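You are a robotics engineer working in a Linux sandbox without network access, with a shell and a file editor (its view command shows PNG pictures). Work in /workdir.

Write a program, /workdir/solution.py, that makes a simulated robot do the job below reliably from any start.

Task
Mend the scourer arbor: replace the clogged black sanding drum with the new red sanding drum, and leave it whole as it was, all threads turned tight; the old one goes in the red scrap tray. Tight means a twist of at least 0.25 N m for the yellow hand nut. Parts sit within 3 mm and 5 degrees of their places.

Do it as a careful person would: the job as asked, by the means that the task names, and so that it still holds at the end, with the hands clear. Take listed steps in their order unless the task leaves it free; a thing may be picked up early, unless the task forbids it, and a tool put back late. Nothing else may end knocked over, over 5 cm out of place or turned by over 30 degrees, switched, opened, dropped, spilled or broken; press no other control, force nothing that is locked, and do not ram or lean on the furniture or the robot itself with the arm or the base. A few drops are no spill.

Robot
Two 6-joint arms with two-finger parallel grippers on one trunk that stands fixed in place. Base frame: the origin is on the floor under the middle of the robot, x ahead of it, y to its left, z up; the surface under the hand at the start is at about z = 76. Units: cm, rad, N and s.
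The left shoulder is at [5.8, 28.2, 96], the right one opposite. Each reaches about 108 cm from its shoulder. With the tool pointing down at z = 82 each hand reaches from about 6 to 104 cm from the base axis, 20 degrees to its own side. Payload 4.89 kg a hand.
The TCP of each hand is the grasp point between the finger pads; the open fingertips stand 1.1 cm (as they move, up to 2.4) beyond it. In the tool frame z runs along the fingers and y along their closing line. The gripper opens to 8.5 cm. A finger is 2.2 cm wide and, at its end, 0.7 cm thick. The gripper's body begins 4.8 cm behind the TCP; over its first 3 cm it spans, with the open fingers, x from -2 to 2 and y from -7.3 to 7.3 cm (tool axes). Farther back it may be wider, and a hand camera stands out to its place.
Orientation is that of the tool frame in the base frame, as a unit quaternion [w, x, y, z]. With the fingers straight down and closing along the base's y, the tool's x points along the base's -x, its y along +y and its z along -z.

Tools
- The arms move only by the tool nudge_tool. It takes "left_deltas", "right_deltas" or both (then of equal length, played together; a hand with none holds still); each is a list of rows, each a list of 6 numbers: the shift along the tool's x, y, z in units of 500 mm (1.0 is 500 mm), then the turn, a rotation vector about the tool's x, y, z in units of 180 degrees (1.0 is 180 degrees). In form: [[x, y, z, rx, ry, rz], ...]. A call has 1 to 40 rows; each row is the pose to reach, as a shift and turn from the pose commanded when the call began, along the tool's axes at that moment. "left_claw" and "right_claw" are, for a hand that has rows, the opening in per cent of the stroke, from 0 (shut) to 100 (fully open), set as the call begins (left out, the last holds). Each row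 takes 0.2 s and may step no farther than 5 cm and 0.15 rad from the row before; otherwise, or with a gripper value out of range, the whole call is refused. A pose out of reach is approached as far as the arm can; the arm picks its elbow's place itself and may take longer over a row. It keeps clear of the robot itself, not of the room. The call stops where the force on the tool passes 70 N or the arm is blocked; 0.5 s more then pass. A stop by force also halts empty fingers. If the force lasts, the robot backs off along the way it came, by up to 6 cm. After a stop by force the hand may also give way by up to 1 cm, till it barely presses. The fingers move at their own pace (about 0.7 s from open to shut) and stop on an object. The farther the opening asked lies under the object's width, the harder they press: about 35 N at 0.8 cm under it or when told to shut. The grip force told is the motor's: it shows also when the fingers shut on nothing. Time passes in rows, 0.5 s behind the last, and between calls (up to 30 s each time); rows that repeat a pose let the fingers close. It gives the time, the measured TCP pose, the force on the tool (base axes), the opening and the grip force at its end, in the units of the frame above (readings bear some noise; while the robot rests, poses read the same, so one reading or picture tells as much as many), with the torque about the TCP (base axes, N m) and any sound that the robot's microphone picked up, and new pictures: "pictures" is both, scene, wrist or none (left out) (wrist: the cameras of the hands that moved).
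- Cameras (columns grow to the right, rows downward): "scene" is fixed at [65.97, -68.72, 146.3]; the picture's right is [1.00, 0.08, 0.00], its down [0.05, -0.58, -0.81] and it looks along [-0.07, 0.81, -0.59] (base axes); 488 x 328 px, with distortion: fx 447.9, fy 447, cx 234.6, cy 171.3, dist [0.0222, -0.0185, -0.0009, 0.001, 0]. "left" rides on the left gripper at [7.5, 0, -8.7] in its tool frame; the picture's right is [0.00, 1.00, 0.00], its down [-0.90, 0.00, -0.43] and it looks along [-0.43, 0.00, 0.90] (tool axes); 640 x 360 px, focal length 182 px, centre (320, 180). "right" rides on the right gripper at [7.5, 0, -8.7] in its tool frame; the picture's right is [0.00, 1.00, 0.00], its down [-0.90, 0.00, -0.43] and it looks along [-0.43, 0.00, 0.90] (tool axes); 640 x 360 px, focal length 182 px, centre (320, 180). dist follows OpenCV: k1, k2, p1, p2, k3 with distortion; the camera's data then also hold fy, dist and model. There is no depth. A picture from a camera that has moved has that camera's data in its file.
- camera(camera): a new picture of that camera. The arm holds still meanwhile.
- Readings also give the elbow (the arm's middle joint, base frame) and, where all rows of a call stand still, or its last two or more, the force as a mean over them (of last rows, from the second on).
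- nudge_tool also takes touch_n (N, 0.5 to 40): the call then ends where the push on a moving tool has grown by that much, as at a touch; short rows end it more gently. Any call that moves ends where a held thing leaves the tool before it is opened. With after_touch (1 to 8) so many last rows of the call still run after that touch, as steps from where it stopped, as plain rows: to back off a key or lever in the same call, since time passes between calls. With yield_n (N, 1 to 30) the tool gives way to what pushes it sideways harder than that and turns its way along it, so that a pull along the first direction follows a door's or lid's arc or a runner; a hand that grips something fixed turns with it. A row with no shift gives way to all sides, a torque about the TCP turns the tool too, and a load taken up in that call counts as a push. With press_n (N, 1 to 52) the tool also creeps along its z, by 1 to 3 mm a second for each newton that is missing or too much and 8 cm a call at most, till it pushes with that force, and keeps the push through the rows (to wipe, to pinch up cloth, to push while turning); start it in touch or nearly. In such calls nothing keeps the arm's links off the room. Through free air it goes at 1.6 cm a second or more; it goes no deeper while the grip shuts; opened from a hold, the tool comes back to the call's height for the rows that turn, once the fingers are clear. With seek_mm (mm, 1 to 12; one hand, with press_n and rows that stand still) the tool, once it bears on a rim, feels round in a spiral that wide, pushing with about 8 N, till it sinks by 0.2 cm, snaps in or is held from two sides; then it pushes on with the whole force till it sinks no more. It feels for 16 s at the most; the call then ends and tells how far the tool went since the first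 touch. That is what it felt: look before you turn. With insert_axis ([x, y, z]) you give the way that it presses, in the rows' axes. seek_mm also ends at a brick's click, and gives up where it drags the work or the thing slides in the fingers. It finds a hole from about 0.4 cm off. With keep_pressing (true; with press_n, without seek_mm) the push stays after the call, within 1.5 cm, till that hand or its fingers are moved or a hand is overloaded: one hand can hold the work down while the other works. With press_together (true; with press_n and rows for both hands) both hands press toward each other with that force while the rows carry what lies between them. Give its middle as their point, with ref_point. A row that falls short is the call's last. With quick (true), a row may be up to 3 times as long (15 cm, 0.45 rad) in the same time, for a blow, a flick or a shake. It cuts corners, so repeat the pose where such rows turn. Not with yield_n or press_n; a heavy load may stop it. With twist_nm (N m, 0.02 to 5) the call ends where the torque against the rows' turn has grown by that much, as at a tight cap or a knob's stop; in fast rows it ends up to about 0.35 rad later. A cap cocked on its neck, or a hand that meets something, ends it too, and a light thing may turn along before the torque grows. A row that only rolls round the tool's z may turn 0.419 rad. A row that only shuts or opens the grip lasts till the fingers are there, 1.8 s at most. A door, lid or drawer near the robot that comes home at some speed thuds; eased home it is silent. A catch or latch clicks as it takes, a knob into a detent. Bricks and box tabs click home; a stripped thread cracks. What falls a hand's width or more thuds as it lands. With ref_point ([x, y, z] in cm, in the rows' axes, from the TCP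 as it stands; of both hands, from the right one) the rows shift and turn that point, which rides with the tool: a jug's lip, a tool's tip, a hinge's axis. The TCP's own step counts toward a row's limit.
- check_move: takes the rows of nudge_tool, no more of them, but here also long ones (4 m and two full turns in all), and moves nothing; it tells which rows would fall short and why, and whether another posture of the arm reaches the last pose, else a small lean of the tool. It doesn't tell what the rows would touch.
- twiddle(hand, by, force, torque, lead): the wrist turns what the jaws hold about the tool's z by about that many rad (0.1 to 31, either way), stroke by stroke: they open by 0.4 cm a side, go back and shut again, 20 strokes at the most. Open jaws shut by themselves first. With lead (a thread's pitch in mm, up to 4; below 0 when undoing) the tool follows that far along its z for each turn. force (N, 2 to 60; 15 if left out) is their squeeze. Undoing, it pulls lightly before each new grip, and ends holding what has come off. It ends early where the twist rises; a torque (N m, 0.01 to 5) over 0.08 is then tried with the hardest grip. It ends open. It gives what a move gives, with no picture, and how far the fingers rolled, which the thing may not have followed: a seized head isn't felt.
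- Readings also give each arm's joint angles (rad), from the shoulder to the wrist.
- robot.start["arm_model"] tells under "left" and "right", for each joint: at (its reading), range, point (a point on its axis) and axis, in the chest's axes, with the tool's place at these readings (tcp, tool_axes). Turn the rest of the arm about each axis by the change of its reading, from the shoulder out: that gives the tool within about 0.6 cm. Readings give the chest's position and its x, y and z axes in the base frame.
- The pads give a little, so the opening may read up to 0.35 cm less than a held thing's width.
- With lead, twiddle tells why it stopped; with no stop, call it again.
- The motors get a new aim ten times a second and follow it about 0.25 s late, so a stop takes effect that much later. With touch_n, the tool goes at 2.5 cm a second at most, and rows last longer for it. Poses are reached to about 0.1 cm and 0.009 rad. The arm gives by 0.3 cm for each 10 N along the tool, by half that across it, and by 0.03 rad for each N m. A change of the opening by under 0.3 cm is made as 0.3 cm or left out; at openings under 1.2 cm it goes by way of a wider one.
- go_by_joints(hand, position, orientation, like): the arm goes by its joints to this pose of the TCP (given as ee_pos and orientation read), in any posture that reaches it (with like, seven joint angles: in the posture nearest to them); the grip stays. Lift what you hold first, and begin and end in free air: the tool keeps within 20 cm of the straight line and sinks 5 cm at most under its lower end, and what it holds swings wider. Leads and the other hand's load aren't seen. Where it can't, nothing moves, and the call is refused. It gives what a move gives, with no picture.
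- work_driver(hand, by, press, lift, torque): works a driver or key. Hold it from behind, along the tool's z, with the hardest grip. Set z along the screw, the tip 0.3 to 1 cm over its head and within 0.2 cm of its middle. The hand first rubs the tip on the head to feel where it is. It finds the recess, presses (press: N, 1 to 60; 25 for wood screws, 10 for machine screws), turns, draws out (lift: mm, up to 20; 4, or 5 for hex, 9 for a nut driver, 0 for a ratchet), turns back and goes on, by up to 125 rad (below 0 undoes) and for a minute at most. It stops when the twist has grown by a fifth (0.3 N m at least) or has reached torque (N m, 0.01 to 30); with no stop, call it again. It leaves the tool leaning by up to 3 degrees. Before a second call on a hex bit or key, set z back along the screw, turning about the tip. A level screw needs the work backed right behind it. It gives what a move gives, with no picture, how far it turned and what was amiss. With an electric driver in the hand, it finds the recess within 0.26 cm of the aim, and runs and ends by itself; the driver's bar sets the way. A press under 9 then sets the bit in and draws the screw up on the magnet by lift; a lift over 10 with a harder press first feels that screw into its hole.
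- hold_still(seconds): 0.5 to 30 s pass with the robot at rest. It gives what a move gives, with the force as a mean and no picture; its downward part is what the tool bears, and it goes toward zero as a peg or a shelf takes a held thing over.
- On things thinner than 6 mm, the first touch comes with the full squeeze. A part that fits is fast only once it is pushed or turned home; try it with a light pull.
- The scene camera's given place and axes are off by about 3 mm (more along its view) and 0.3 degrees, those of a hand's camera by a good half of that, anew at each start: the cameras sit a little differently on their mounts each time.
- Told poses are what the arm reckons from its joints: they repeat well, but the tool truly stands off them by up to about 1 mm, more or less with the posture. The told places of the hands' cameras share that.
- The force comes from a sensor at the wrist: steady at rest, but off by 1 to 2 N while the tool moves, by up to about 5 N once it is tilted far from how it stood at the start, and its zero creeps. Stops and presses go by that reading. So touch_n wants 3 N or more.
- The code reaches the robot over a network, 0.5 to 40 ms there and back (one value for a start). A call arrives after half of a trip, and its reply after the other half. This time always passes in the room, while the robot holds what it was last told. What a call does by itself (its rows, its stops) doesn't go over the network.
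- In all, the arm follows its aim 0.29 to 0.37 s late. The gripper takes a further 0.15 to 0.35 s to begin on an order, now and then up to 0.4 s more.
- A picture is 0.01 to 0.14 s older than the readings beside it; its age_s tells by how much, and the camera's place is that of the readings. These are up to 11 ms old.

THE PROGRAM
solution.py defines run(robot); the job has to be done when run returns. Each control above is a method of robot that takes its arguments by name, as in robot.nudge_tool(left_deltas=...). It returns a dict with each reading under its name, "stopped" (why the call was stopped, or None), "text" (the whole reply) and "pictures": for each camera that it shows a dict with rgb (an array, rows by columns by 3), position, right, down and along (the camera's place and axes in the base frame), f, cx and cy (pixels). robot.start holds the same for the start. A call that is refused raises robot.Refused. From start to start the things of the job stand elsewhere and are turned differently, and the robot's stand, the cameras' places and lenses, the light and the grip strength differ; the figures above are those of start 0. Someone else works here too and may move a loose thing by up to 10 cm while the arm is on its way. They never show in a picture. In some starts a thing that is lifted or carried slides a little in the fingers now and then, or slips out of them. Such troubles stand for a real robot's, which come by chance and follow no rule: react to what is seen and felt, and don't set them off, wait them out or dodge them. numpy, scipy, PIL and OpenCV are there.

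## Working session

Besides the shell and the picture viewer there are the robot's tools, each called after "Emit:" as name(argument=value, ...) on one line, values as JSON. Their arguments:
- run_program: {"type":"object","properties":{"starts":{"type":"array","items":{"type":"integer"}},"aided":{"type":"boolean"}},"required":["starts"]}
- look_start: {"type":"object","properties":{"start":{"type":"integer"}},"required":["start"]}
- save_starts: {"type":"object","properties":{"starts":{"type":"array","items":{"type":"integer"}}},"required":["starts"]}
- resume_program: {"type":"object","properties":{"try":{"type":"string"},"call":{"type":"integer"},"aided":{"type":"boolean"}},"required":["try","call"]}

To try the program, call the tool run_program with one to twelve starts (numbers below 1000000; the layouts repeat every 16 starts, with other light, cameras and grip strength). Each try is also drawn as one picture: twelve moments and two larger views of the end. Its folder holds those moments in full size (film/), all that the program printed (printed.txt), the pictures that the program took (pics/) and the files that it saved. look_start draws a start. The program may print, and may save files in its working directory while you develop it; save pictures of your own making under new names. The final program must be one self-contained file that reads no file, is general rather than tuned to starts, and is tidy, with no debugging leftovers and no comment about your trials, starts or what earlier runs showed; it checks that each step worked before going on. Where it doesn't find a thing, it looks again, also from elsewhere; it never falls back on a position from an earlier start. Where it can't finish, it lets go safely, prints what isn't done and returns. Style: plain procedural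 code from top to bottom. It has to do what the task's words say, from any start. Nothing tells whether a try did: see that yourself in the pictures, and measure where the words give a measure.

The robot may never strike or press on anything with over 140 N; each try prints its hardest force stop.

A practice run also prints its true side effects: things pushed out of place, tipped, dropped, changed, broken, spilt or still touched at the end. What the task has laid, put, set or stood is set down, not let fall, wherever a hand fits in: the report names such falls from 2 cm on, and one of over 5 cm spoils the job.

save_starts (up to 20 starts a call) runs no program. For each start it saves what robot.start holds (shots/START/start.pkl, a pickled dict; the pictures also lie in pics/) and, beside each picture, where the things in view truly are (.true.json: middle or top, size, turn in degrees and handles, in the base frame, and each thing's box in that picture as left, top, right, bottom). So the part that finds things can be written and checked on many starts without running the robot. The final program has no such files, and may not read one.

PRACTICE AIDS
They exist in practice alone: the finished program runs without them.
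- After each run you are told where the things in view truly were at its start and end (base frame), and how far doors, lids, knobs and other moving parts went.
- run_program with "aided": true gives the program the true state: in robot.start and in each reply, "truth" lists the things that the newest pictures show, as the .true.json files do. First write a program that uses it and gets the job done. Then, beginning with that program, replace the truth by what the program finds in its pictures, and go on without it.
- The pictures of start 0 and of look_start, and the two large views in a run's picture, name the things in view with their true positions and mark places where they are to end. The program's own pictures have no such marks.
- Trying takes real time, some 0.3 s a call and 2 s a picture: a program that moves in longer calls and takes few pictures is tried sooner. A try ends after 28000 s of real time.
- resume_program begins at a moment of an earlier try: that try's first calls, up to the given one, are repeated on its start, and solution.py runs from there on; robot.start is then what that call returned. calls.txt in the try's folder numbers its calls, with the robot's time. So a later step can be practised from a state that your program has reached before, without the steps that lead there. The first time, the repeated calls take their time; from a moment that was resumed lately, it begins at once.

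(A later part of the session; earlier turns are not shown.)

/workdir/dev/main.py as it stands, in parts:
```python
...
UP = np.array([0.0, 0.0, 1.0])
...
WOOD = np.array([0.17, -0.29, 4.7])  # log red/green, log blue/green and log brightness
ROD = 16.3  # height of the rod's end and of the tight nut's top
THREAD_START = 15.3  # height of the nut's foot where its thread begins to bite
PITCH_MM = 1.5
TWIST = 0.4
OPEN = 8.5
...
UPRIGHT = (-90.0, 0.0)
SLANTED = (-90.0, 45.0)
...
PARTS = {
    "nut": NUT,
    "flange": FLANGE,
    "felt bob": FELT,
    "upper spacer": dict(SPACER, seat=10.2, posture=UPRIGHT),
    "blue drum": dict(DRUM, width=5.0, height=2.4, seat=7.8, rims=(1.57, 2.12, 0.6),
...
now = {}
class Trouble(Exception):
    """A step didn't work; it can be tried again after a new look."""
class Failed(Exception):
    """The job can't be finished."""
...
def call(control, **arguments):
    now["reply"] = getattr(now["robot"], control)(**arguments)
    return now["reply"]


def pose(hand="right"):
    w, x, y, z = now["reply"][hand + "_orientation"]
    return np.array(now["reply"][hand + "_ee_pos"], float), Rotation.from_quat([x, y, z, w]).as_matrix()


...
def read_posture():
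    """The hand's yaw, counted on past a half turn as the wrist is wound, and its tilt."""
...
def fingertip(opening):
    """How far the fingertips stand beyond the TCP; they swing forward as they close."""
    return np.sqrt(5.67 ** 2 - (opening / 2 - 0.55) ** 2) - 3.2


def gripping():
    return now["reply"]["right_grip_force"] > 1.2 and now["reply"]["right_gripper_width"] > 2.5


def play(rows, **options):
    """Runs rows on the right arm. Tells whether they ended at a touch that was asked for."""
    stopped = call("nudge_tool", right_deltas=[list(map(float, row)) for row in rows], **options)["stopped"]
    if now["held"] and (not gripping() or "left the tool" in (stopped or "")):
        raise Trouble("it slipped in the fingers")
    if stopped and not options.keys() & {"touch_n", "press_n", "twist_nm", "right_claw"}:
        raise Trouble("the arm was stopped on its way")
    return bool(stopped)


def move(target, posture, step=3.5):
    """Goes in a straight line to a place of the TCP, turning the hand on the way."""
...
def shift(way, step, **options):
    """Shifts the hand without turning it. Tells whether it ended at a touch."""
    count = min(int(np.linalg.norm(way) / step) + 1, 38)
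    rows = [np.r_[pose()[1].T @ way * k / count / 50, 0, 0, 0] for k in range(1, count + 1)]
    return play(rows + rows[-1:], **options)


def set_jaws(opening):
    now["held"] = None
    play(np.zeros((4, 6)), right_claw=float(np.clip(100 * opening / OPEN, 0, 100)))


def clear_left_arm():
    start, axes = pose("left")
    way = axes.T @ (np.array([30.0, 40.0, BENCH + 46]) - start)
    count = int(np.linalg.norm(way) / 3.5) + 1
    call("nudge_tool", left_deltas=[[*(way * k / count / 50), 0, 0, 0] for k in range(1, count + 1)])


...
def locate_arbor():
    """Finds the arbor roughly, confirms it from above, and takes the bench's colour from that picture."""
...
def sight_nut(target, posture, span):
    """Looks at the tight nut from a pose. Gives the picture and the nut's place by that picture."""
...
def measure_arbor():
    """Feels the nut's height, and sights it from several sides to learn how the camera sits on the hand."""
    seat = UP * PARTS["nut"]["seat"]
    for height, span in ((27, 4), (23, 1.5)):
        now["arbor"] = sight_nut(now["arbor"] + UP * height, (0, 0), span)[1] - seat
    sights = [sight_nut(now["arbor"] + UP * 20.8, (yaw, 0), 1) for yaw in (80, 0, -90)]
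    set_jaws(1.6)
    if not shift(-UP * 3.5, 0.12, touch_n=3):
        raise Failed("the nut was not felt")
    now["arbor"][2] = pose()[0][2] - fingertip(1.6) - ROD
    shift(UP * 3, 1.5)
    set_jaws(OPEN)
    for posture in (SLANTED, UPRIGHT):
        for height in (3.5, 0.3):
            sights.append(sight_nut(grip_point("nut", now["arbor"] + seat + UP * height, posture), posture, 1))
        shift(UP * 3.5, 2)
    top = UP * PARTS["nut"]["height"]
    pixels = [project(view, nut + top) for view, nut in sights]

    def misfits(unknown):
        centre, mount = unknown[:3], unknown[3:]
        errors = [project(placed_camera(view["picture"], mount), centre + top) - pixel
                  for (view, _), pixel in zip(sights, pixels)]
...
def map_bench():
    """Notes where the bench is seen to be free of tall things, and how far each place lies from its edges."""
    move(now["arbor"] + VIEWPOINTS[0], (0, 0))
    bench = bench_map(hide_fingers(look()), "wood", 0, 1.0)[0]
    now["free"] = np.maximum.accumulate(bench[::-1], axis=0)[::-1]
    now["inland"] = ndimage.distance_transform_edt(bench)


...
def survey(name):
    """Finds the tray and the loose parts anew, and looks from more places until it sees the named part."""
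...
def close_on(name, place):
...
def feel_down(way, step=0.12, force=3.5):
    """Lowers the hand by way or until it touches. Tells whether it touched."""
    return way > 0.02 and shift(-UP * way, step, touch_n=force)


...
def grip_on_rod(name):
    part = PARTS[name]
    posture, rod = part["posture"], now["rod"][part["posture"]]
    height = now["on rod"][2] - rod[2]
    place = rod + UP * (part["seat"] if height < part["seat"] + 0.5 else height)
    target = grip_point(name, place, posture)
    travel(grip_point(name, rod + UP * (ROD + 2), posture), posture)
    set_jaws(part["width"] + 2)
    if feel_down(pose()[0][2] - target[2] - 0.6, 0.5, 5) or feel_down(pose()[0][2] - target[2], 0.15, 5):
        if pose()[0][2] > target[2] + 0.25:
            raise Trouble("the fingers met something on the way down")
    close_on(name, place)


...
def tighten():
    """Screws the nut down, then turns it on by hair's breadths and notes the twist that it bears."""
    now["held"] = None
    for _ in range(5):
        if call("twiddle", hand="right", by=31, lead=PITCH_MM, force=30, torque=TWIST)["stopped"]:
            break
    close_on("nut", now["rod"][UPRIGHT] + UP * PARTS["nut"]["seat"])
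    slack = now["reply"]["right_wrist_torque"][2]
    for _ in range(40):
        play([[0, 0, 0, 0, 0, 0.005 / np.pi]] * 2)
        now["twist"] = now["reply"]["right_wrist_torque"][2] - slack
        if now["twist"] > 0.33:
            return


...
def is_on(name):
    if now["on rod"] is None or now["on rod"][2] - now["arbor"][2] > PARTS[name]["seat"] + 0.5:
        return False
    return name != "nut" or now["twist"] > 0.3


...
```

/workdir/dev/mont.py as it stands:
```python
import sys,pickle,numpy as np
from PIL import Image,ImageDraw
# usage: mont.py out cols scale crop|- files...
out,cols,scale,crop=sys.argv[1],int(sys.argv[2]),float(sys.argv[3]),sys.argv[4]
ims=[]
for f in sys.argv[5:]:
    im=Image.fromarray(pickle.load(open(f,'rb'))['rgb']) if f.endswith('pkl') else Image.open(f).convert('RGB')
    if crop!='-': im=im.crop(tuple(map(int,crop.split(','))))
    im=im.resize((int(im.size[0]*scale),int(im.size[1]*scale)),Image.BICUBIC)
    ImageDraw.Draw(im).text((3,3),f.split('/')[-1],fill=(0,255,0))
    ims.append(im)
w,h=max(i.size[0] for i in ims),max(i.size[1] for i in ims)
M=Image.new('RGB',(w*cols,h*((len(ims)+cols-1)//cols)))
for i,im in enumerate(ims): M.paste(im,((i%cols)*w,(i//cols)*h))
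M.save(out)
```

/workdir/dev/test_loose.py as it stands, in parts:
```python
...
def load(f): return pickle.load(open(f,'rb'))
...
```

```bash
cd /workdir && cut -c1-200 runs/010_start3/trace.txt | grep -n "let_go" ; cut -c1-200 runs/010_start3/trace.txt | grep -B14 -A30 "let_go"
```

```text
394:   871 == let_go ()
   850    look 67
   850    fit_part (view felt bob [ 2.09 10.9   1.44] 1.20 1.60) -> [ 2.03 10.95  1.48]
   850    grip True off-nominal [-0.05 -0.06 -0.07] at [ 2.03 10.92  1.44] [(array([ 2.1 , 11.1 ,  1.47]), 0)]
   850 == aim_at_rod (felt bob)
   854    look 68
   854    fit_part (view felt bob [ 0.02 -0.03 18.93] 1.20 1.60) -> [ 0.02 -0.09 18.88]
   854    grip True off-nominal [-0.05 -0.08 -0.07] at [ 0.02 -0.05 18.93] [(array([ 0.1 ,  0.1 , 18.97]), 1)]
   856    look 69
   856    fit_part (view felt bob [ 0.01  0.06 17.05] 1.20 1.60) -> [-0.02  0.01 17.01]
   856    grip True off-nominal [-0.08 -0.1  -0.07] at [-0.02  0.04 17.05] [(array([ 0.1 ,  0.2 , 17.17]), 0)]
   856 == thread_on (felt bob)
   862    call nudge_tool ['touch_n'] [ 0.11  0.11 16.31] F [0.1, 0.2, -0.5] Tz 0.01 w 5.36 g 6.0 stopped in row 27 (right hand): the force on the tool changed by as much as was asked; the commanded p
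   862    feel_down (3.75 0.13) -> True
   871    call nudge_tool ['press_n', 'seek_mm', 'insert_axis'] [ 0.14 -0.13 13.43] F [-1.28, -1.84, 4.28] Tz 0.0 w 5.36 g 6.1 stopped in row 3 (right hand): the held thing left the tool; the commande
   871 == let_go ()
   873 == lift_off_rod ()
   876    parking_spots (felt bob (-90.00 0.00)) -> ([  0. -14.   0.] [-14.   0.   0.] [ -7. -18.   0.])
   876 == set_down ([  0. -14.   0.] (-90.00 0.00) 1.60)
   882    look 70
   882    fit_part (view felt bob [ -0.13 -14.02   4.47] 1.20 1.60) -> [ -0.13 -13.75   4.87]
   882    grip True off-nominal [-0.09 -0.18 -0.07] at [ -0.13 -14.09   4.47] [(array([ -0.  , -13.6 ,   4.87]), 1)]
   885    feel_down (3.67 0.40) -> False
   888    call nudge_tool ['touch_n'] [  0.03 -13.89   2.1 ] F [-0.1, -0.1, 0.8] Tz 0.02 w 5.36 g 6.2 stopped in row 12 (right hand): the force on the tool changed by as much as was asked; the command
   888    feel_down (1.60) -> True
   890    call nudge_tool ['right_claw'] [  0.03 -13.89   2.1 ] F [-0.09, -0.05, 0.7] Tz 0.02 w 7.24 g 0.0   
   899    call nudge_tool ['right_claw'] [-3.9  -9.91 32.03] F [-0.54, -0.47, -0.48] Tz 0.0 w 8.52 g 0.1   
   899    look 71
   899 survey felt bob rod None tray [-9.88 25.5   0.  ] {'nut': (-8.2, -7.9), 'flange': (-7.0, 8.0), 'old drum': (-9.9, 25.5), 'felt bob': (-0.1, -13.7)} [(array([  0.1 , -13.6 ,   0.07]), 0)]
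   899 == put_on (felt bob)
   899 == pick (felt bob (0.00 0.00))
   906    call nudge_tool ['right_claw'] [ -0.11 -13.72   6.8 ] F [-0.56, -0.33, 0.81] Tz 0.0 w 7.64 g 0.1   
   906    look 72
   906    fit_part (view felt bob [ -0.06 -13.51   0.  ] 0.60) -> [ -0.03 -13.76   0.  ]
   910    feel_down (3.55 0.35 5) -> False
   912    call nudge_tool ['right_claw'] [  0.02 -13.71   2.29] F [0.01, -0.55, 0.53] Tz 0.01 w 5.4 g 4.9   
   913    look 73
   913    fit_part (view felt bob [ -0.01 -13.76   1.48] 1.20 1.60) -> [ -0.1  -13.75   1.48]
   913    grip True off-nominal [-0.09 -0.04  0.01] at [ -0.1  -13.75   1.48] [(array([ -0.  , -13.6 ,   1.57]), 0)]
   913 == aim_at_rod (felt bob)
   918    look 74
   918    fit_part (view felt bob [-0.01 -0.   18.97] 1.20 1.60) -> [ 0.02 -0.03 18.93]
   918    grip True off-nominal [-0.05 -0.03  0.01] at [ 0.02  0.   18.97] [(array([ 0.1 ,  0.2 , 19.07]), 0)]
   920    look 75
   920    fit_part (view felt bob [ 0.03 -0.01 17.04] 1.20 1.60) -> [ 0.   -0.06 17.04]
   920    grip True off-nominal [-0.08 -0.08  0.01] at [ 0.   -0.06 17.04] [(array([ 0.1 ,  0.1 , 17.07]), 0)]
```

```bash
cd /workdir && cut -c1-200 runs/010_start3/trace.txt | grep -A12 "== tighten"; grep -c . runs/010_start3/calls.txt; grep -n "twiddle" runs/010_start3/calls.txt | cut -c1-400 | tail -3; for r in 010_start0 010_start3; do grep "press_n\|survey" runs/$r/trace.txt | cut -c1-110; done
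```

```text
  1024 == tighten ()
  1091    call twiddle ['hand', 'by', 'lead', 'force', 'torque'] [ 0.09  0.15 17.8 ] F [0.15, -0.87, 0.52] Tz 0.02 w 5.56 g 0.2   16.232
  1158    call twiddle ['hand', 'by', 'lead', 'force', 'torque'] [ 0.11  0.18 17.45] F [0.32, -0.84, 0.25] Tz 0.01 w 5.68 g 0.0   15.708
  1207    call twiddle ['hand', 'by', 'lead', 'force', 'torque'] [ 0.14  0.17 17.4 ] F [-0.04, -0.5, 0.31] Tz 0.01 w 5.6 g 0.0 the twist at the wrist rose to the torque asked for  6.685
  1209    call nudge_tool ['right_claw'] [ 0.13  0.17 17.41] F [-0.15, -0.61, 1.33] Tz 0.25 w 3.72 g 39.5   
  1210    call nudge_tool [] [ 0.13  0.17 17.4 ] F [0.1, -0.2, 1.3] Tz 0.29 w 3.72 g 39.2   
  1211    call nudge_tool [] [ 0.13  0.17 17.39] F [0.4, -0.8, 0.4] Tz 0.48 w 3.72 g 39.3   
  1212    call nudge_tool [] [ 0.13  0.17 17.39] F [1.2, 0.1, 0.3] Tz 0.65 w 3.72 g 39.3   
  1214    call nudge_tool ['right_claw'] [ 0.13  0.17 17.39] F [0.09, -0.76, 0.44] Tz 0.01 w 5.4 g 0.1   
  1219    call nudge_tool ['right_claw'] [ -3.95 -10.11  31.93] F [0.02, 0.14, -0.1] Tz 0.02 w 8.52 g 0.2   
  1219    look 93
  1219    find_on_rod (view nut) -> [ 0.   0.  14.5]
  1219 survey nut rod [ 0.   0.  14.5] tray [-9.75 25.5   0.  ] {'old drum': (-9.9, 25.5)} [(array([ 0.1 ,  0.2 , 14.42]), 0)]
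438
425:425 1090.6 s twiddle
426:426 1157.7 s twiddle
427:427 1206.6 s twiddle
    44 survey new drum rod None tray [-10.13  25.37   0.  ] {'new drum': (-4.0, -12.0)} [(array([ -3.85, -11.6
    45 survey nut rod [ 0.    0.   14.45] tray [-10.12  25.37   0.  ] {'new drum': (-4.0, -11.7)} [(array([ 0.
   278 survey nut rod None tray [-10.13  25.37   0.  ] {'new drum': (-4.0, -12.0), 'nut': (-6.9, 7.9)} [(array
   279 survey flange rod [ 0.   0.  13.3] tray [-10.12  25.37   0.  ] {'new drum': (-4.0, -12.0), 'nut': (-6.9
   315 survey flange rod None tray [-10.    25.37   0.  ] {'new drum': (-4.0, -11.7), 'nut': (-6.9, 7.9), 'fla
   317 survey felt bob rod [ 0.    0.   11.55] tray [-10.12  25.37   0.  ] {'new drum': (-4.0, -12.0), 'nut': 
   354 survey felt bob rod None tray [-10.13  25.37   0.  ] {'new drum': (-4.0, -11.7), 'nut': (-6.9, 7.9), 'f
   356 survey upper spacer rod [0.  0.  9.9] tray [-10.12  25.37   0.  ] {'new drum': (-4.0, -12.0), 'nut': (-
   394 survey upper spacer rod None tray [-10.13  25.37   0.  ] {'new drum': (-4.0, -12.0), 'nut': (-6.9, 7.6)
   395 survey blue drum rod [0.   0.   7.95] tray [-10.13  25.37   0.  ] {'new drum': (-4.0, -12.0), 'nut': (-
   437 survey blue drum rod None tray [-10.12  25.37   0.  ] {'new drum': (-4.0, -11.7), 'nut': (-6.9, 7.9), '
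   438 survey lower spacer rod [0.  0.  6.3] tray [-10.12  25.37   0.  ] {'new drum': (-4.0, -11.7), 'nut': (-
   481 survey lower spacer rod None tray [-10.12  25.37   0.  ] {'new drum': (-4.0, -11.7), 'nut': (-6.9, 7.6)
   482 survey old drum rod [0.  0.  3.5] tray [-10.12  25.37   0.  ] {'new drum': (-4.0, -11.7), 'nut': (-6.9,
   529 survey old drum rod None tray [-10.12  25.37   0.  ] {'new drum': (-4.0, -11.7), 'nut': (-6.9, 7.9), 'f
   530 survey new drum rod None tray [-10.12  25.37   0.  ] {'new drum': (-4.0, -11.7), 'nut': (-6.9, 7.9), 'f
   579 survey new drum rod [0.  0.  3.8] tray [-10.12  25.37   0.  ] {'nut': (-6.9, 7.9), 'flange': (2.7, 12.1
   580 survey lower spacer rod None tray [-10.12  25.37   0.  ] {'nut': (-6.9, 7.6), 'flange': (3.0, 12.1), 'f
   625 survey lower spacer rod [0.  0.  6.3] tray [-10.12  25.37   0.  ] {'nut': (-6.9, 7.9), 'flange': (3.0, 
   626 survey blue drum rod None tray [-10.12  25.37   0.  ] {'nut': (-6.9, 7.6), 'flange': (2.7, 12.1), 'felt
   667    call nudge_tool ['press_n', 'seek_mm', 'insert_axis'] [ 0.03 -0.7  10.4 ] F [1.39, 0.85, 2.36] Tz 0.
   678 survey blue drum rod [0.   0.   8.05] tray [-10.12  25.37   0.  ] {'nut': (-6.9, 7.9), 'flange': (3.0, 
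   679 survey upper spacer rod None tray [-10.25  25.37   0.  ] {'nut': (-6.9, 7.6), 'flange': (3.0, 12.1), 'f
   723 survey upper spacer rod [0.  0.  9.9] tray [-10.12  25.37   0.  ] {'nut': (-6.9, 7.9), 'flange': (3.0, 
   724 survey felt bob rod None tray [-10.12  25.37   0.  ] {'nut': (-6.9, 7.9), 'flange': (3.0, 12.1), 'felt 
   768 survey felt bob rod [ 0.    0.   11.65] tray [-10.12  25.37   0.  ] {'nut': (-6.9, 7.9), 'flange': (3.0
   769 survey flange rod None tray [-10.12  25.37   0.  ] {'nut': (-6.9, 7.6), 'flange': (3.0, 12.1), 'old dru
   810 survey flange rod [ 0.    0.   13.25] tray [-10.12  25.37   0.  ] {'nut': (-6.9, 7.9), 'old drum': (-10
   811 survey nut rod None tray [-10.12  25.37   0.  ] {'nut': (-6.9, 7.9), 'old drum': (-10.5, 25.0)} [(array
  1035 survey nut rod [ 0.   0.  14.4] tray [-10.25  25.37   0.  ] {'old drum': (-10.5, 25.0)} [(array([ 0.05,
  1036 survey old drum rod None tray [-10.12  25.37   0.  ] {'old drum': (-10.5, 25.0)} [(array([-10.15,  25.6
    43 survey new drum rod None tray [-9.94 25.58  0.  ] {'new drum': (5.5, -22.5)} [(array([  5.7 , -22.4 ,  
    45 survey nut rod [ 0.    0.   14.55] tray [-9.88 25.5   0.  ] {'new drum': (5.5, -22.5)} [(array([ 0.1 , 
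   273 survey nut rod None tray [-9.88 25.5   0.  ] {'new drum': (5.5, -22.5), 'nut': (-8.2, -7.9)} [(array([-
   274 survey flange rod [ 0.    0.   13.45] tray [-9.75 25.5   0.  ] {'new drum': (5.5, -22.5), 'nut': (-8.2,
   310 survey flange rod None tray [-9.75 25.5   0.  ] {'new drum': (5.5, -22.5), 'nut': (-8.2, -7.9), 'flange
   311 survey felt bob rod [ 0.   0.  11.8] tray [-9.88 25.5   0.  ] {'new drum': (5.5, -22.5), 'nut': (-8.2, 
   348 survey felt bob rod None tray [-9.75 25.5   0.  ] {'new drum': (5.5, -22.5), 'nut': (-8.2, -7.9), 'flan
   349 survey upper spacer rod [0.  0.  9.9] tray [-9.75 25.5   0.  ] {'new drum': (5.5, -22.5), 'nut': (-8.2,
   387 survey upper spacer rod None tray [-9.75 25.5   0.  ] {'new drum': (5.5, -22.5), 'nut': (-8.2, -7.9), '
   388 survey blue drum rod [0.  0.  8.2] tray [-9.75 25.5   0.  ] {'new drum': (5.5, -22.5), 'nut': (-8.2, -7
   429 survey blue drum rod None tray [-9.75 25.5   0.  ] {'new drum': (5.5, -22.5), 'nut': (-8.2, -7.9), 'fla
   430 survey lower spacer rod [0.  0.  6.3] tray [-9.75 25.5   0.  ] {'new drum': (5.5, -22.5), 'nut': (-8.2,
   472 survey lower spacer rod None tray [-9.88 25.5   0.  ] {'new drum': (5.5, -22.5), 'nut': (-8.2, -7.9), '
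   473 survey old drum rod [0.   0.   3.65] tray [-9.88 25.5   0.  ] {'new drum': (5.5, -22.5), 'nut': (-8.2, 
   519 survey old drum rod None tray [-9.88 25.5   0.  ] {'new drum': (5.5, -22.5), 'nut': (-8.2, -7.9), 'flan
   520 survey new drum rod None tray [-9.88 25.5   0.  ] {'new drum': (5.5, -22.5), 'nut': (-8.2, -7.9), 'flan
   561    call nudge_tool ['press_n', 'seek_mm', 'insert_axis'] [ 0.14 -0.69  7.47] F [-0.64, 1.65, 0.04] Tz -
   574 survey new drum rod [0.   0.   4.15] tray [-9.75 25.5   0.  ] {'nut': (-8.2, -7.9), 'flange': (-7.0, 7.
   607    call nudge_tool ['press_n', 'seek_mm', 'insert_axis'] [ 0.02 -0.47  6.39] F [0.28, 1.7, 6.52] Tz -0.
   617 survey new drum rod [0.  0.  3.8] tray [-9.75 25.5   0.  ] {'nut': (-8.2, -7.9), 'flange': (-6.7, 8.0),
   618 survey lower spacer rod None tray [-9.75 25.5   0.  ] {'nut': (-8.2, -7.9), 'flange': (-6.7, 8.0), 'fel
   673    call nudge_tool ['press_n', 'seek_mm', 'insert_axis'] [ 0.07 -0.92  9.07] F [0.64, 2.96, 3.44] Tz -0
   684 survey lower spacer rod [0.  0.  6.6] tray [-9.75 25.5   0.  ] {'nut': (-8.2, -7.9), 'flange': (-6.7, 8
   685 survey blue drum rod None tray [-9.75 25.5   0.  ] {'nut': (-8.2, -7.9), 'flange': (-6.7, 8.0), 'felt b
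   739    call nudge_tool ['press_n', 'seek_mm', 'insert_axis'] [ 0.07 -0.42 10.06] F [-0.08, 0.99, 4.76] Tz 0
   750 survey blue drum rod [0.   0.   8.35] tray [-9.75 25.5   0.  ] {'nut': (-8.2, -7.9), 'flange': (-6.7, 8
   782    call nudge_tool ['press_n', 'seek_mm', 'insert_axis'] [ 0.15 -0.59 10.57] F [0.53, 0.98, 6.8] Tz 0.2
   793 survey blue drum rod [0.   0.   8.25] tray [-9.88 25.5   0.  ] {'nut': (-8.2, -7.9), 'flange': (-7.0, 8
   794 survey upper spacer rod None tray [-9.75 25.5   0.  ] {'nut': (-8.2, -7.9), 'flange': (-6.7, 8.0), 'fel
   834 survey upper spacer rod [ 0.  0. 10.] tray [-9.88 25.5   0.  ] {'nut': (-8.2, -7.9), 'flange': (-7.4, 8
   835 survey felt bob rod None tray [-9.75 25.5   0.  ] {'nut': (-8.2, -7.9), 'flange': (-7.0, 8.0), 'felt bo
   871    call nudge_tool ['press_n', 'seek_mm', 'insert_axis'] [ 0.14 -0.13 13.43] F [-1.28, -1.84, 4.28] Tz 
   899 survey felt bob rod None tray [-9.88 25.5   0.  ] {'nut': (-8.2, -7.9), 'flange': (-7.0, 8.0), 'old dru
   940 survey felt bob rod [ 0.   0.  11.8] tray [-9.88 25.5   0.  ] {'nut': (-8.2, -7.9), 'flange': (-7.0, 8.
   941 survey flange rod None tray [-9.88 25.5   0.  ] {'nut': (-8.2, -7.9), 'flange': (-6.7, 8.0), 'old drum'
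   977    call nudge_tool ['press_n', 'seek_mm', 'insert_axis'] [ 0.08  0.06 15.69] F [-0.31, 0.18, 4.33] Tz 0
   985    call nudge_tool ['press_n', 'seek_mm', 'insert_axis'] [ 0.11  0.07 15.64] F [1.13, 0.04, 6.22] Tz 0.
   994 survey flange rod [ 0.    0.   13.45] tray [-9.75 25.5   0.  ] {'nut': (-8.2, -7.9), 'old drum': (-9.9,
   995 survey nut rod None tray [-9.88 25.5   0.  ] {'nut': (-8.2, -7.9), 'old drum': (-9.6, 25.2)} [(array([-
  1219 survey nut rod [ 0.   0.  14.5] tray [-9.75 25.5   0.  ] {'old drum': (-9.9, 25.5)} [(array([ 0.1 ,  0.
  1220 survey old drum rod None tray [-9.75 25.5   0.  ] {'old drum': (-9.9, 25.5)} [(array([-9.8 , 25.7 ,  0.
```

```bash
cd /workdir && cut -c1-260 runs/010_start3/trace.txt | awk '($1>=538 && $1<=617) || ($1>=655 && $1<=794)' | grep -v "look \|fit_part\|find_on_rod" | sed 's/stopped in row [0-9]* (right hand)://; s/the force on the tool changed.*/TOUCH/; s/tray.*} //'
```

```text
   542    grip True off-nominal [-0.08  0.12  0.06] at [-0.12  0.06 18.89] [(array([-0.  ,  0.2 , 18.97]), 1)]
   543    grip True off-nominal [-0.08  0.15  0.06] at [-0.06 -0.03 17.01] [(array([-0.  ,  0.1 , 17.07]), 1)]
   543 == thread_on (new drum)
   550    feel_down (3.71 0.13) -> False
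   551    call nudge_tool ['touch_n'] [ 0.11 -0.79 15.42] F [-0.5, 1.2, -0.7] Tz 0.02 w 5.48 g 10.7  TOUCH
   551    feel_down (9.01 0.40) -> True
   561    call nudge_tool ['press_n', 'seek_mm', 'insert_axis'] [ 0.14 -0.69  7.47] F [-0.64, 1.65, 0.04] Tz -0.03 w 5.48 g 11.6   
   561    feel_down (-8.27 0.13) -> False
   562    feel_down (0.73 0.40) -> False
   564    call nudge_tool ['touch_n'] [ 0.12 -0.75  6.05] F [-0.5, 1.6, 0.5] Tz 0.04 w 5.48 g 11.0  TOUCH
   564    feel_down (2.70 0.12) -> True
   566    call nudge_tool ['right_claw'] [ 0.12 -0.75  6.05] F [-0.46, 1.25, 0.47] Tz 0.03 w 7.2 g 0.1   
   574    call nudge_tool ['right_claw'] [-3.96 -9.97 31.98] F [-0.45, -0.06, 0.13] Tz -0.02 w 8.52 g 0.1   
   574 survey new drum rod [0.   0.   4.15] [(array(
   574 == put_on (new drum)
   574 == grip_on_rod (new drum)
   579    call nudge_tool ['right_claw'] [-0.09 -0.63 20.84] F [-0.86, 1.44, 0.13] Tz 0.01 w 7.6 g 0.1   
   585    feel_down (13.60 0.50 5) -> False
   587    feel_down (0.55 0.15 5) -> False
   589    call nudge_tool ['right_claw'] [ 0.05 -0.65  6.74] F [0.39, 1.36, 0.9] Tz -0.03 w 5.48 g 11.3   
   589 == thread_on (new drum)
   589    feel_down (-9.15 0.13) -> False
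   589    feel_down (-0.15 0.40) -> False
   590    call nudge_tool ['touch_n'] [ 0.05 -0.65  6.74] F [-0.4, 1.7, 0.5] Tz -0.06 w 5.48 g 11.8  TOUCH
   590    feel_down (2.55 0.12) -> True
   607    call nudge_tool ['press_n', 'seek_mm', 'insert_axis'] [ 0.02 -0.47  6.39] F [0.28, 1.7, 6.52] Tz -0.05 w 5.4 g 10.0   
   607    feel_down (-9.50 0.13) -> False
   607    feel_down (-0.50 0.40) -> False
   608    call nudge_tool ['touch_n'] [ 0.04 -0.44  6.38] F [1.0, -0.8, 1.1] Tz 0.0 w 5.4 g 10.4  TOUCH
   608    feel_down (2.20 0.12) -> True
   610    call nudge_tool ['right_claw'] [-0.07 -0.37  6.39] F [-0.13, 0.82, 0.17] Tz -0.03 w 7.28 g 0.1   
   617    call nudge_tool ['right_claw'] [ -4.01 -10.    32.01] F [-0.21, -0.39, 0.35] Tz 0.0 w 8.52 g 0.0   
   617 survey new drum rod [0.  0.  3.8] [(array([0.
   673    call nudge_tool ['press_n', 'seek_mm', 'insert_axis'] [ 0.07 -0.92  9.07] F [0.64, 2.96, 3.44] Tz -0.01 w 3.2 g 34.3   
   673    feel_down (-6.91 0.13) -> False
   673    feel_down (-0.91 0.40) -> False
   675    call nudge_tool ['touch_n'] [ 0.08 -0.92  9.07] F [-0.4, 1.4, 0.6] Tz 0.01 w 3.2 g 33.7  TOUCH
   675    feel_down (1.79 0.12) -> True
   676    call nudge_tool ['right_claw'] [-0.01 -0.96  9.07] F [-0.37, 1.33, 0.12] Tz 0.04 w 4.8 g 0.0   
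   684    call nudge_tool ['right_claw'] [-3.99 -9.98 32.05] F [-0.2, 0.18, -0.16] Tz 0.0 w 8.48 g 0.0   
   684 survey lower spacer rod [0.  0.  6.6] [(array([0.1 , 0.2 , 6.67]), 0), (ar
   685 survey blue drum rod None [(array([-14.  ,   0.3 ,   0.07]), 0)]
   685 == put_on (blue drum)
   685 == pick (blue drum (45.00 0.00))
   692    call nudge_tool ['right_claw'] [-14.11  -0.56   7.03] F [-0.58, 1.34, 0.37] Tz 0.02 w 7.0 g 0.2   
   696    feel_down (3.51 0.35 5) -> False
   698    call nudge_tool ['right_claw'] [-14.09  -0.65   2.62] F [-0.7, 1.22, 0.94] Tz -0.01 w 4.8 g 9.2   
   700    grip True off-nominal [-0.08  0.12 -0.04] at [-14.19   0.18   1.44] [(array([-14.1 ,   0.3 ,   1.47]), 0)]
   700 == aim_at_rod (blue drum)
   704    grip True off-nominal [-0.06  0.1  -0.04] at [-0.   -0.01 18.99] [(array([ 0.1 ,  0.2 , 19.07]), 0)]
   706    grip True off-nominal [-0.07  0.11 -0.04] at [-0.03  0.01 17.04] [(array([ 0.1 ,  0.2 , 17.17]), 0)]
   707    grip True off-nominal [-0.07  0.13 -0.04] at [-0.01  0.02 16.94] [(array([ 0.1 ,  0.2 , 16.97]), 0)]
   709    grip True off-nominal [-0.06  0.09 -0.04] at [ 0.   -0.1  17.02] [(array([ 0.1 ,  0.1 , 17.07]), 0)]
   710 == thread_on (blue drum)
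   716    feel_down (3.71 0.13) -> False
   718    call nudge_tool ['touch_n'] [ 0.07 -0.79 15.23] F [-0.5, 1.6, -0.7] Tz 0.01 w 5.0 g 15.0  TOUCH
   718    feel_down (4.78 0.40) -> True
   739    call nudge_tool ['press_n', 'seek_mm', 'insert_axis'] [ 0.07 -0.42 10.06] F [-0.08, 0.99, 4.76] Tz 0.03 w 4.96 g 14.4   
   739    feel_down (-5.85 0.13) -> False
   739    feel_down (-1.05 0.40) -> False
   740    call nudge_tool ['touch_n'] [ 0.09 -0.41 10.04] F [-2.6, -2.7, -0.1] Tz 0.01 w 4.96 g 14.8  TOUCH
   740    feel_down (1.65 0.12) -> True
   742    call nudge_tool ['right_claw'] [ 0.09 -0.42 10.04] F [-0.61, 1.55, 0.09] Tz 0.01 w 6.64 g 0.1   
   750    call nudge_tool ['right_claw'] [-4.03 -9.96 31.98] F [-0.22, -0.25, 0.25] Tz -0.01 w 8.52 g 0.1   
   750 survey blue drum rod [0.   0.   8.35] [(array([0.1 , 0.2 , 7.87]), 0)]
   750 == put_on (blue drum)
   750 == grip_on_rod (blue drum)
   755    call nudge_tool ['right_claw'] [-0.03 -0.75 20.86] F [-0.96, 1.38, 0.3] Tz -0.02 w 7.04 g 0.1   
   760    feel_down (9.33 0.50 5) -> False
   762    feel_down (0.61 0.15 5) -> False
   764    call nudge_tool ['right_claw'] [ 0.06 -0.75 10.99] F [1.85, 1.75, 1.29] Tz 0.0 w 4.92 g 14.7   
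   764 == thread_on (blue drum)
   764    feel_down (-4.95 0.13) -> False
   764    feel_down (-0.15 0.40) -> False
   765    call nudge_tool ['touch_n'] [ 0.04 -0.78 10.99] F [2.5, 2.0, 0.2] Tz 0.0 w 4.92 g 15.0  TOUCH
   765    feel_down (2.55 0.12) -> True
   782    call nudge_tool ['press_n', 'seek_mm', 'insert_axis'] [ 0.15 -0.59 10.57] F [0.53, 0.98, 6.8] Tz 0.21 w 4.8 g 11.5   
   782    feel_down (-5.37 0.13) -> False
   782    feel_down (-0.57 0.40) -> False
   784    call nudge_tool ['touch_n'] [ 0.14 -0.55 10.53] F [-1.2, 0.7, 1.3] Tz 0.02 w 4.84 g 12.0  TOUCH
   784    feel_down (2.13 0.12) -> True
   786    call nudge_tool ['right_claw'] [ 0.14 -0.55 10.53] F [-0.69, 0.93, 0.39] Tz 0.02 w 6.64 g 0.1   
   793    call nudge_tool ['right_claw'] [-4.04 -9.98 31.92] F [-0.23, 0.09, 0.32] Tz -0.01 w 8.52 g 0.1   
   793 survey blue drum rod [0.   0.   8.25] [(array([0.1 , 0.2 , 7.87]), 0)]
   794 survey upper spacer rod None [(array([0.1 , 0.2 , 6.67]), 0), (array([ -0.  , -13.9 ,   0.07]), 0)]
   794 == put_on (upper spacer)
   794 == pick (upper spacer (0.00 0.00))
```

```bash
cd /workdir && python - <<'E'
s=open('dev/main.py').read()
s=s.replace('''    if now["held"] and (not gripping() or "left the tool" in (stopped or "")):
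        raise Trouble("it slipped in the fingers")
''','''    if "left the tool" in (stopped or ""):
        call("hold_still", seconds=1.5)
    if now["held"] and not gripping():
        raise Trouble("it slipped out of the fingers")
''')
s=s.replace('''    close_on("nut", now["rod"][UPRIGHT] + UP * PARTS["nut"]["seat"])
    slack = now["reply"]["right_wrist_torque"][2]
    for _ in range(40):
        play([[0, 0, 0, 0, 0, 0.005 / np.pi]] * 2)
        now["twist"] = now["reply"]["right_wrist_torque"][2] - slack
        if now["twist"] > 0.33:
            return
''','''    idle = now["reply"]["right_wrist_torque"][2]
    close_on("nut", now["rod"][UPRIGHT] + UP * PARTS["nut"]["seat"])
    for _ in range(40):
        now["twist"] = call("hold_still", seconds=0.5)["right_wrist_torque"][2] - idle
        if now["twist"] > 0.33:
            return
        play([[0, 0, 0, 0, 0, 0.004 / np.pi]] * 2)
''')
s=s.replace('''part["seat"] if height < part["seat"] + 0.5 else height)''','''part["seat"] if height < part["seat"] + SEATED else height)''')
s=s.replace('''PARTS[name]["seat"] + 0.5:
        return False''','''PARTS[name]["seat"] + SEATED:
        return False''')
s=s.replace('''PITCH_MM = 1.5
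''','''SEATED = 0.9  # a part seen less than this over its seat is taken to rest on it
PITCH_MM = 1.5
''')
open('dev/main.py','w').write(s)
E
cat > dev/strip_tail.py <<'E'

def run(robot):
    now.clear()
    now.update(robot=robot, reply=robot.start, wood=WOOD, mount=np.zeros(6), rod={}, places={}, tray=None, held=None, twist=0.0)
    clear_left_arm(); locate_arbor(); measure_arbor(); map_bench(); survey("nut"); grip_on_rod("nut")
    out=[]
    for k in range(60):
        r=call("nudge_tool", right_deltas=[[0,0,0,0,0,0.008/np.pi]]*2)
        h=[l for l in r["text"].split("\n") if "heard" in l or "crack" in l]
        out.append(f"{read_posture()[0]:.1f}:{r['right_wrist_torque'][2]}"+(str(h) if h else ""))
        if h: break
    print(" ".join(out))
    set_jaws(6)
E
cat dev/main.py dev/strip_tail.py > solution.py
```

```text
(no output)
```

Emit:
run_program(starts=[4,5], aided=true)

```text
start 4: the program crashed; ended at 28 s after 15 calls; force stops 0; side effects: none; picture: runs/011_start4/film.png
truly, at the start (base frame, cm): new red sanding drum middle [71.3, -18.3, 77.5], turned -179.0 degrees; blue sanding drum middle [71.0, 4.0, 85.0], turned -90.0 degrees; felt bob middle [71.0, 4.0, 88.4], turned -90.0 degrees; arbor flange middle [71.0, 4.0, 89.9], turned -90.0 degrees; yellow hand nut middle [71.0, 4.0, 91.3], turned -90.0 degrees; clogged black sanding drum middle [71.0, 4.0, 81.1], turned -90.0 degrees; red scrap tray top [61.0, 29.0, 76.4], turned -90.0 degrees; red scrap tray middle [61.0, 29.0, 77.5], turned -90.0 degrees
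truly, at the end (base frame, cm): new red sanding drum middle [71.3, -18.3, 77.5], turned -179.0 degrees; blue sanding drum middle [71.0, 4.0, 85.0], turned -90.0 degrees; felt bob middle [71.0, 4.0, 88.4], turned -90.0 degrees; arbor flange middle [71.0, 4.0, 89.9], turned -90.0 degrees; yellow hand nut middle [71.0, 4.0, 91.3], turned -90.0 degrees; clogged black sanding drum middle [71.0, 4.0, 81.1], turned -90.0 degrees; red scrap tray top [61.0, 29.0, 76.4], turned -90.0 degrees; red scrap tray middle [61.0, 29.0, 77.5], turned -90.0 degrees; low carton left flap middle [101.5, -6.5, 91.4], turned to 110.0 degrees (shut 0.0, open 150.0); low carton front flap middle [91.2, -21.0, 81.9], turned to -60.0 degrees (shut 0.0, open 150.0); arbor leaflet middle [101.2, 20.2, 89.3], turned -45.0 degrees; low carton middle [101.5, -21.0, 80.7], turned -90.0 degrees
truly, parts that move: low carton left flap turns from 0 (shut) to 150 (open) degrees: 110 at the start, 110 to 110 on the way, 110 at the end; low carton front flap turns from 0 (shut) to 150 (open) degrees: -60 at the start, -60 to -60 on the way, -60 at the end
Traceback (most recent call last):
  File "solution.py", line 828, in run
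    clear_left_arm(); locate_arbor(); measure_arbor(); map_bench(); survey("nut"); grip_on_rod("nut")
                                      ~~~~~~~~~~~~~^^
  File "solution.py", line 470, in measure_arbor
    raise Failed("the nut was not felt")
<run_path>.Failed: the nut was not felt

start 5: the program ran to its end; ended at 123 s after 97 calls; force stops 0; side effects: none; picture: runs/011_start5/film.png
truly, at the start (base frame, cm): new red sanding drum middle [80.0, -17.2, 77.5], turned -88.0 degrees; arbor spacer middle [76.0, -1.0, 83.2], turned -90.0 degrees; blue sanding drum middle [76.0, -1.0, 85.0], turned -90.0 degrees; felt bob middle [76.0, -1.0, 88.4], turned -90.0 degrees; arbor flange middle [76.0, -1.0, 89.9], turned -90.0 degrees; yellow hand nut middle [76.0, -1.0, 91.3], turned -90.0 degrees; clogged black sanding drum middle [76.0, -1.0, 81.1], turned -90.0 degrees; red scrap tray top [66.0, 24.0, 76.4], turned -90.0 degrees; red scrap tray middle [66.0, 24.0, 77.5], turned -90.0 degrees
truly, at the end (base frame, cm): new red sanding drum middle [80.0, -17.2, 77.5], turned -88.0 degrees; arbor spacer middle [76.0, -1.0, 83.2], turned -90.0 degrees; blue sanding drum middle [76.0, -1.0, 85.0], turned -91.0 degrees; felt bob middle [76.0, -1.0, 88.4], turned -91.0 degrees; arbor flange middle [76.0, -1.0, 89.9], turned -91.0 degrees; yellow hand nut middle [76.0, -1.0, 91.3], turned -114.0 degrees; clogged black sanding drum middle [76.0, -1.0, 81.1], turned -90.0 degrees; red scrap tray top [66.0, 24.0, 76.4], turned -90.0 degrees; red scrap tray middle [66.0, 24.0, 77.5], turned -90.0 degrees; low carton left flap middle [106.5, -11.5, 91.4], turned to 110.0 degrees (shut 0.0, open 150.0); low carton front flap middle [96.2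, -26.0, 81.9], turned to -60.0 degrees (shut 0.0, open 150.0); arbor leaflet middle [107.0, 12.9, 89.3], turned -64.0 degrees; low carton middle [106.5, -26.0, 80.7], turned -90.0 degrees
truly, parts that move: low carton front flap turns from 0 (shut) to 150 (open) degrees: -60 at the start, -60 to -60 on the way, -60 at the end; low carton left flap turns from 0 (shut) to 150 (open) degrees: 110 at the start, 110 to 110 on the way, 110 at the end
-90.6:0.13 -90.9:0.12 -91.3:0.12 -91.9:0.09 -92.4:0.06 -92.8:0.08 -93.2:0.07 -93.8:0.07 -94.2:0.09 -94.6:0.06 -95.2:0.05 -95.6:0.06 -96.0:0.05 -96.3:0.05 -97.0:0.05 -97.4:0.04 -97.9:0.06 -98.3:0.08 -98.8:0.06 -99.2:0.06 -99.8:0.07 -100.2:0.07 -100.6:0.09 -101.2:0.04 -101.6:0.05 -101.9:0.06 -102.5:0.09 -102.8:0.07 -103.6:0.12 -104.0:0.11 -104.1:0.14 -104.5:0.17 -105.2:0.12 -105.5:0.11 -105.8:0.15 -106.6:0.13 -106.8:0.12 -107.5:0.15 -107.8:0.12 -108.6:0.15 -108.6:0.17 -109.3:0.18 -109.6:0.16 -110.2:0.18 -110.4:0.13 -111.0:0.21 -111.6:0.2 -111.8:0.15 -112.3:0.25 -112.8:0.19 -113.4:0.26 -113.7:0.2 -114.2:0.21 -114.6:0.33 -115.0:0.35 -115.5:0.28 -116.0:0.3 -116.5:0.33 -116.6:0.29 -117.0:0.27
```

```bash
cd /workdir && cat runs/011_start4/calls.txt; ls runs/011_start4/pics; python dev/mont.py pics/m.png 3 0.7 - $(ls runs/011_start4/pics/*right.png)
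```

```text
1 2.3 s nudge_tool
2 5.0 s nudge_tool
3 5.1 s camera
4 6.9 s nudge_tool
5 6.9 s camera
6 8.1 s nudge_tool
7 8.2 s camera
8 11.4 s nudge_tool
9 11.4 s camera
10 14.6 s nudge_tool
11 14.6 s camera
12 18.0 s nudge_tool
13 18.0 s camera
14 20.6 s nudge_tool
15 27.5 s nudge_tool
000_left.json
000_left.png
000_right.json
000_right.png
000_scene.json
000_scene.png
004_right.json
004_right.png
006_right.json
006_right.png
008_right.json
008_right.png
011_right.json
011_right.png
013_right.json
013_right.png
016_right.json
016_right.png
```

View /workdir/pics/m.png

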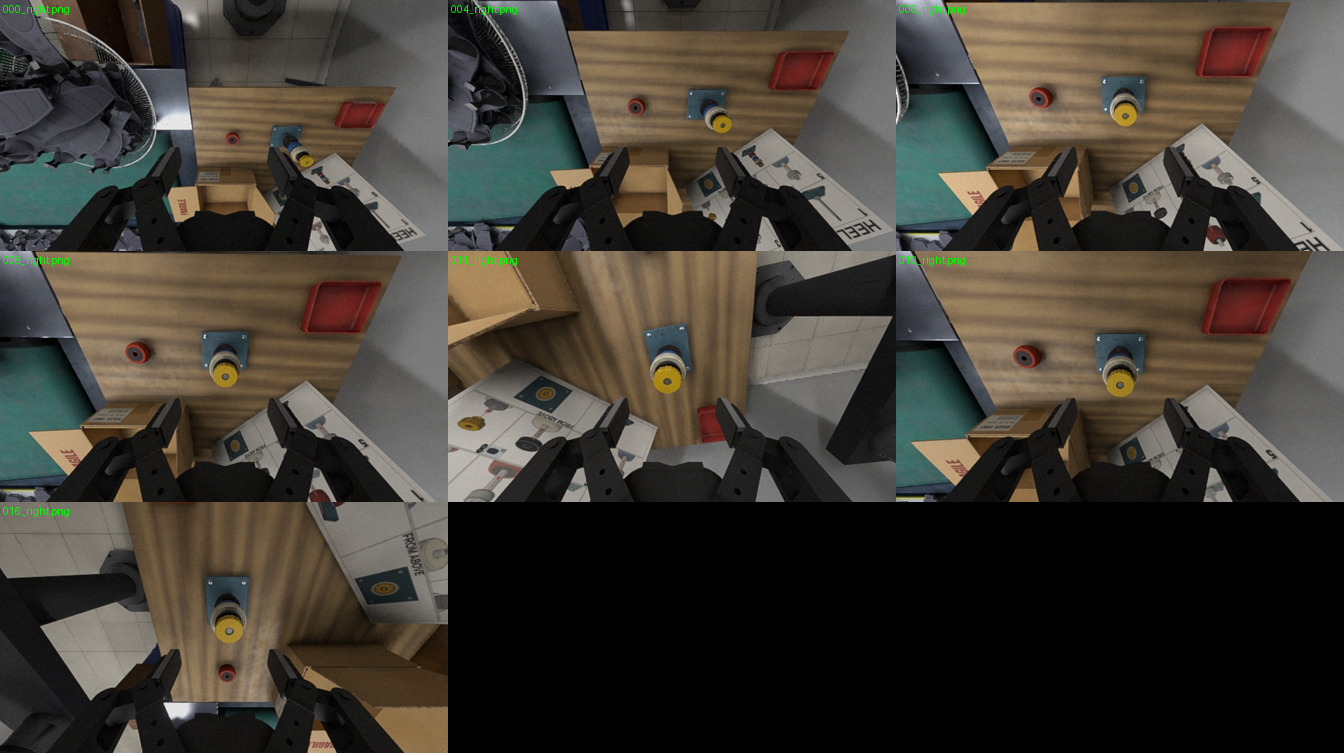

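```bash
cd /workdir && for k in 004 006 008 011 013 016; do python -c "
import json;d=json.load(open('runs/011_start4/pics/${k}_right.json'));print(d.get('position'))"; done
```

```text
[59.78, -7.05, 116.56]
[63.83, 2.98, 111.69]
[63.03, 3.64, 109.56]
[69.12, -3.56, 107.11]
[62.95, 3.84, 107.11]
[70.43, 11.25, 107.11]
```

```bash
cd /workdir && python - <<'E'
s=open('dev/main.py').read()
old=s[s.index('    sights = [sight_nut(now["arbor"] + UP * 20.8'):s.index('    for posture in (SLANTED, UPRIGHT):')]
new='''    set_jaws(1.6)
    move(now["arbor"] + UP * (ROD + 5.5), (0, 0))
    if not (feel_down(4, force=3) or feel_down(4, force=3)):
        raise Failed("the nut was not felt")
    now["arbor"][2] = pose()[0][2] - fingertip(1.6) - ROD
    shift(UP * 2.5, 1.5)
    set_jaws(OPEN)
    sights = [sight_nut(now["arbor"] + UP * (ROD + 4.5), (yaw, 0), 1) for yaw in (80, 0, -90)]
'''
s=s.replace(old,new)
open('dev/main.py','w').write(s)
E
cat > dev/strip_tail.py <<'E'

def run(robot):
    now.clear()
    now.update(robot=robot, reply=robot.start, wood=WOOD, mount=np.zeros(6), rod={}, places={}, tray=None, held=None, twist=0.0)
    clear_left_arm(); locate_arbor(); measure_arbor(); map_bench(); survey("nut"); grip_on_rod("nut")
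    print(now["arbor"], now["mount"], now["rod"])
    out=[]
    r=call("nudge_tool", right_deltas=[[0,0,0,0,0,0]]*3, right_claw=0)
    for k in range(60):
        r=call("nudge_tool", right_deltas=[[0,0,0,0,0,0.025/np.pi]]*2)
        h=[l for l in r["text"].split("\n") if "heard" in l or "crack" in l]
        out.append(f"{read_posture()[0]:.1f}:{r['right_wrist_torque'][2]}"+(str(h) if h else ""))
        if h or read_posture()[0]<-170: break
    print(" ".join(out))
    set_jaws(6)
E
cat dev/main.py dev/strip_tail.py > solution.py
```

```text
(no output)
```

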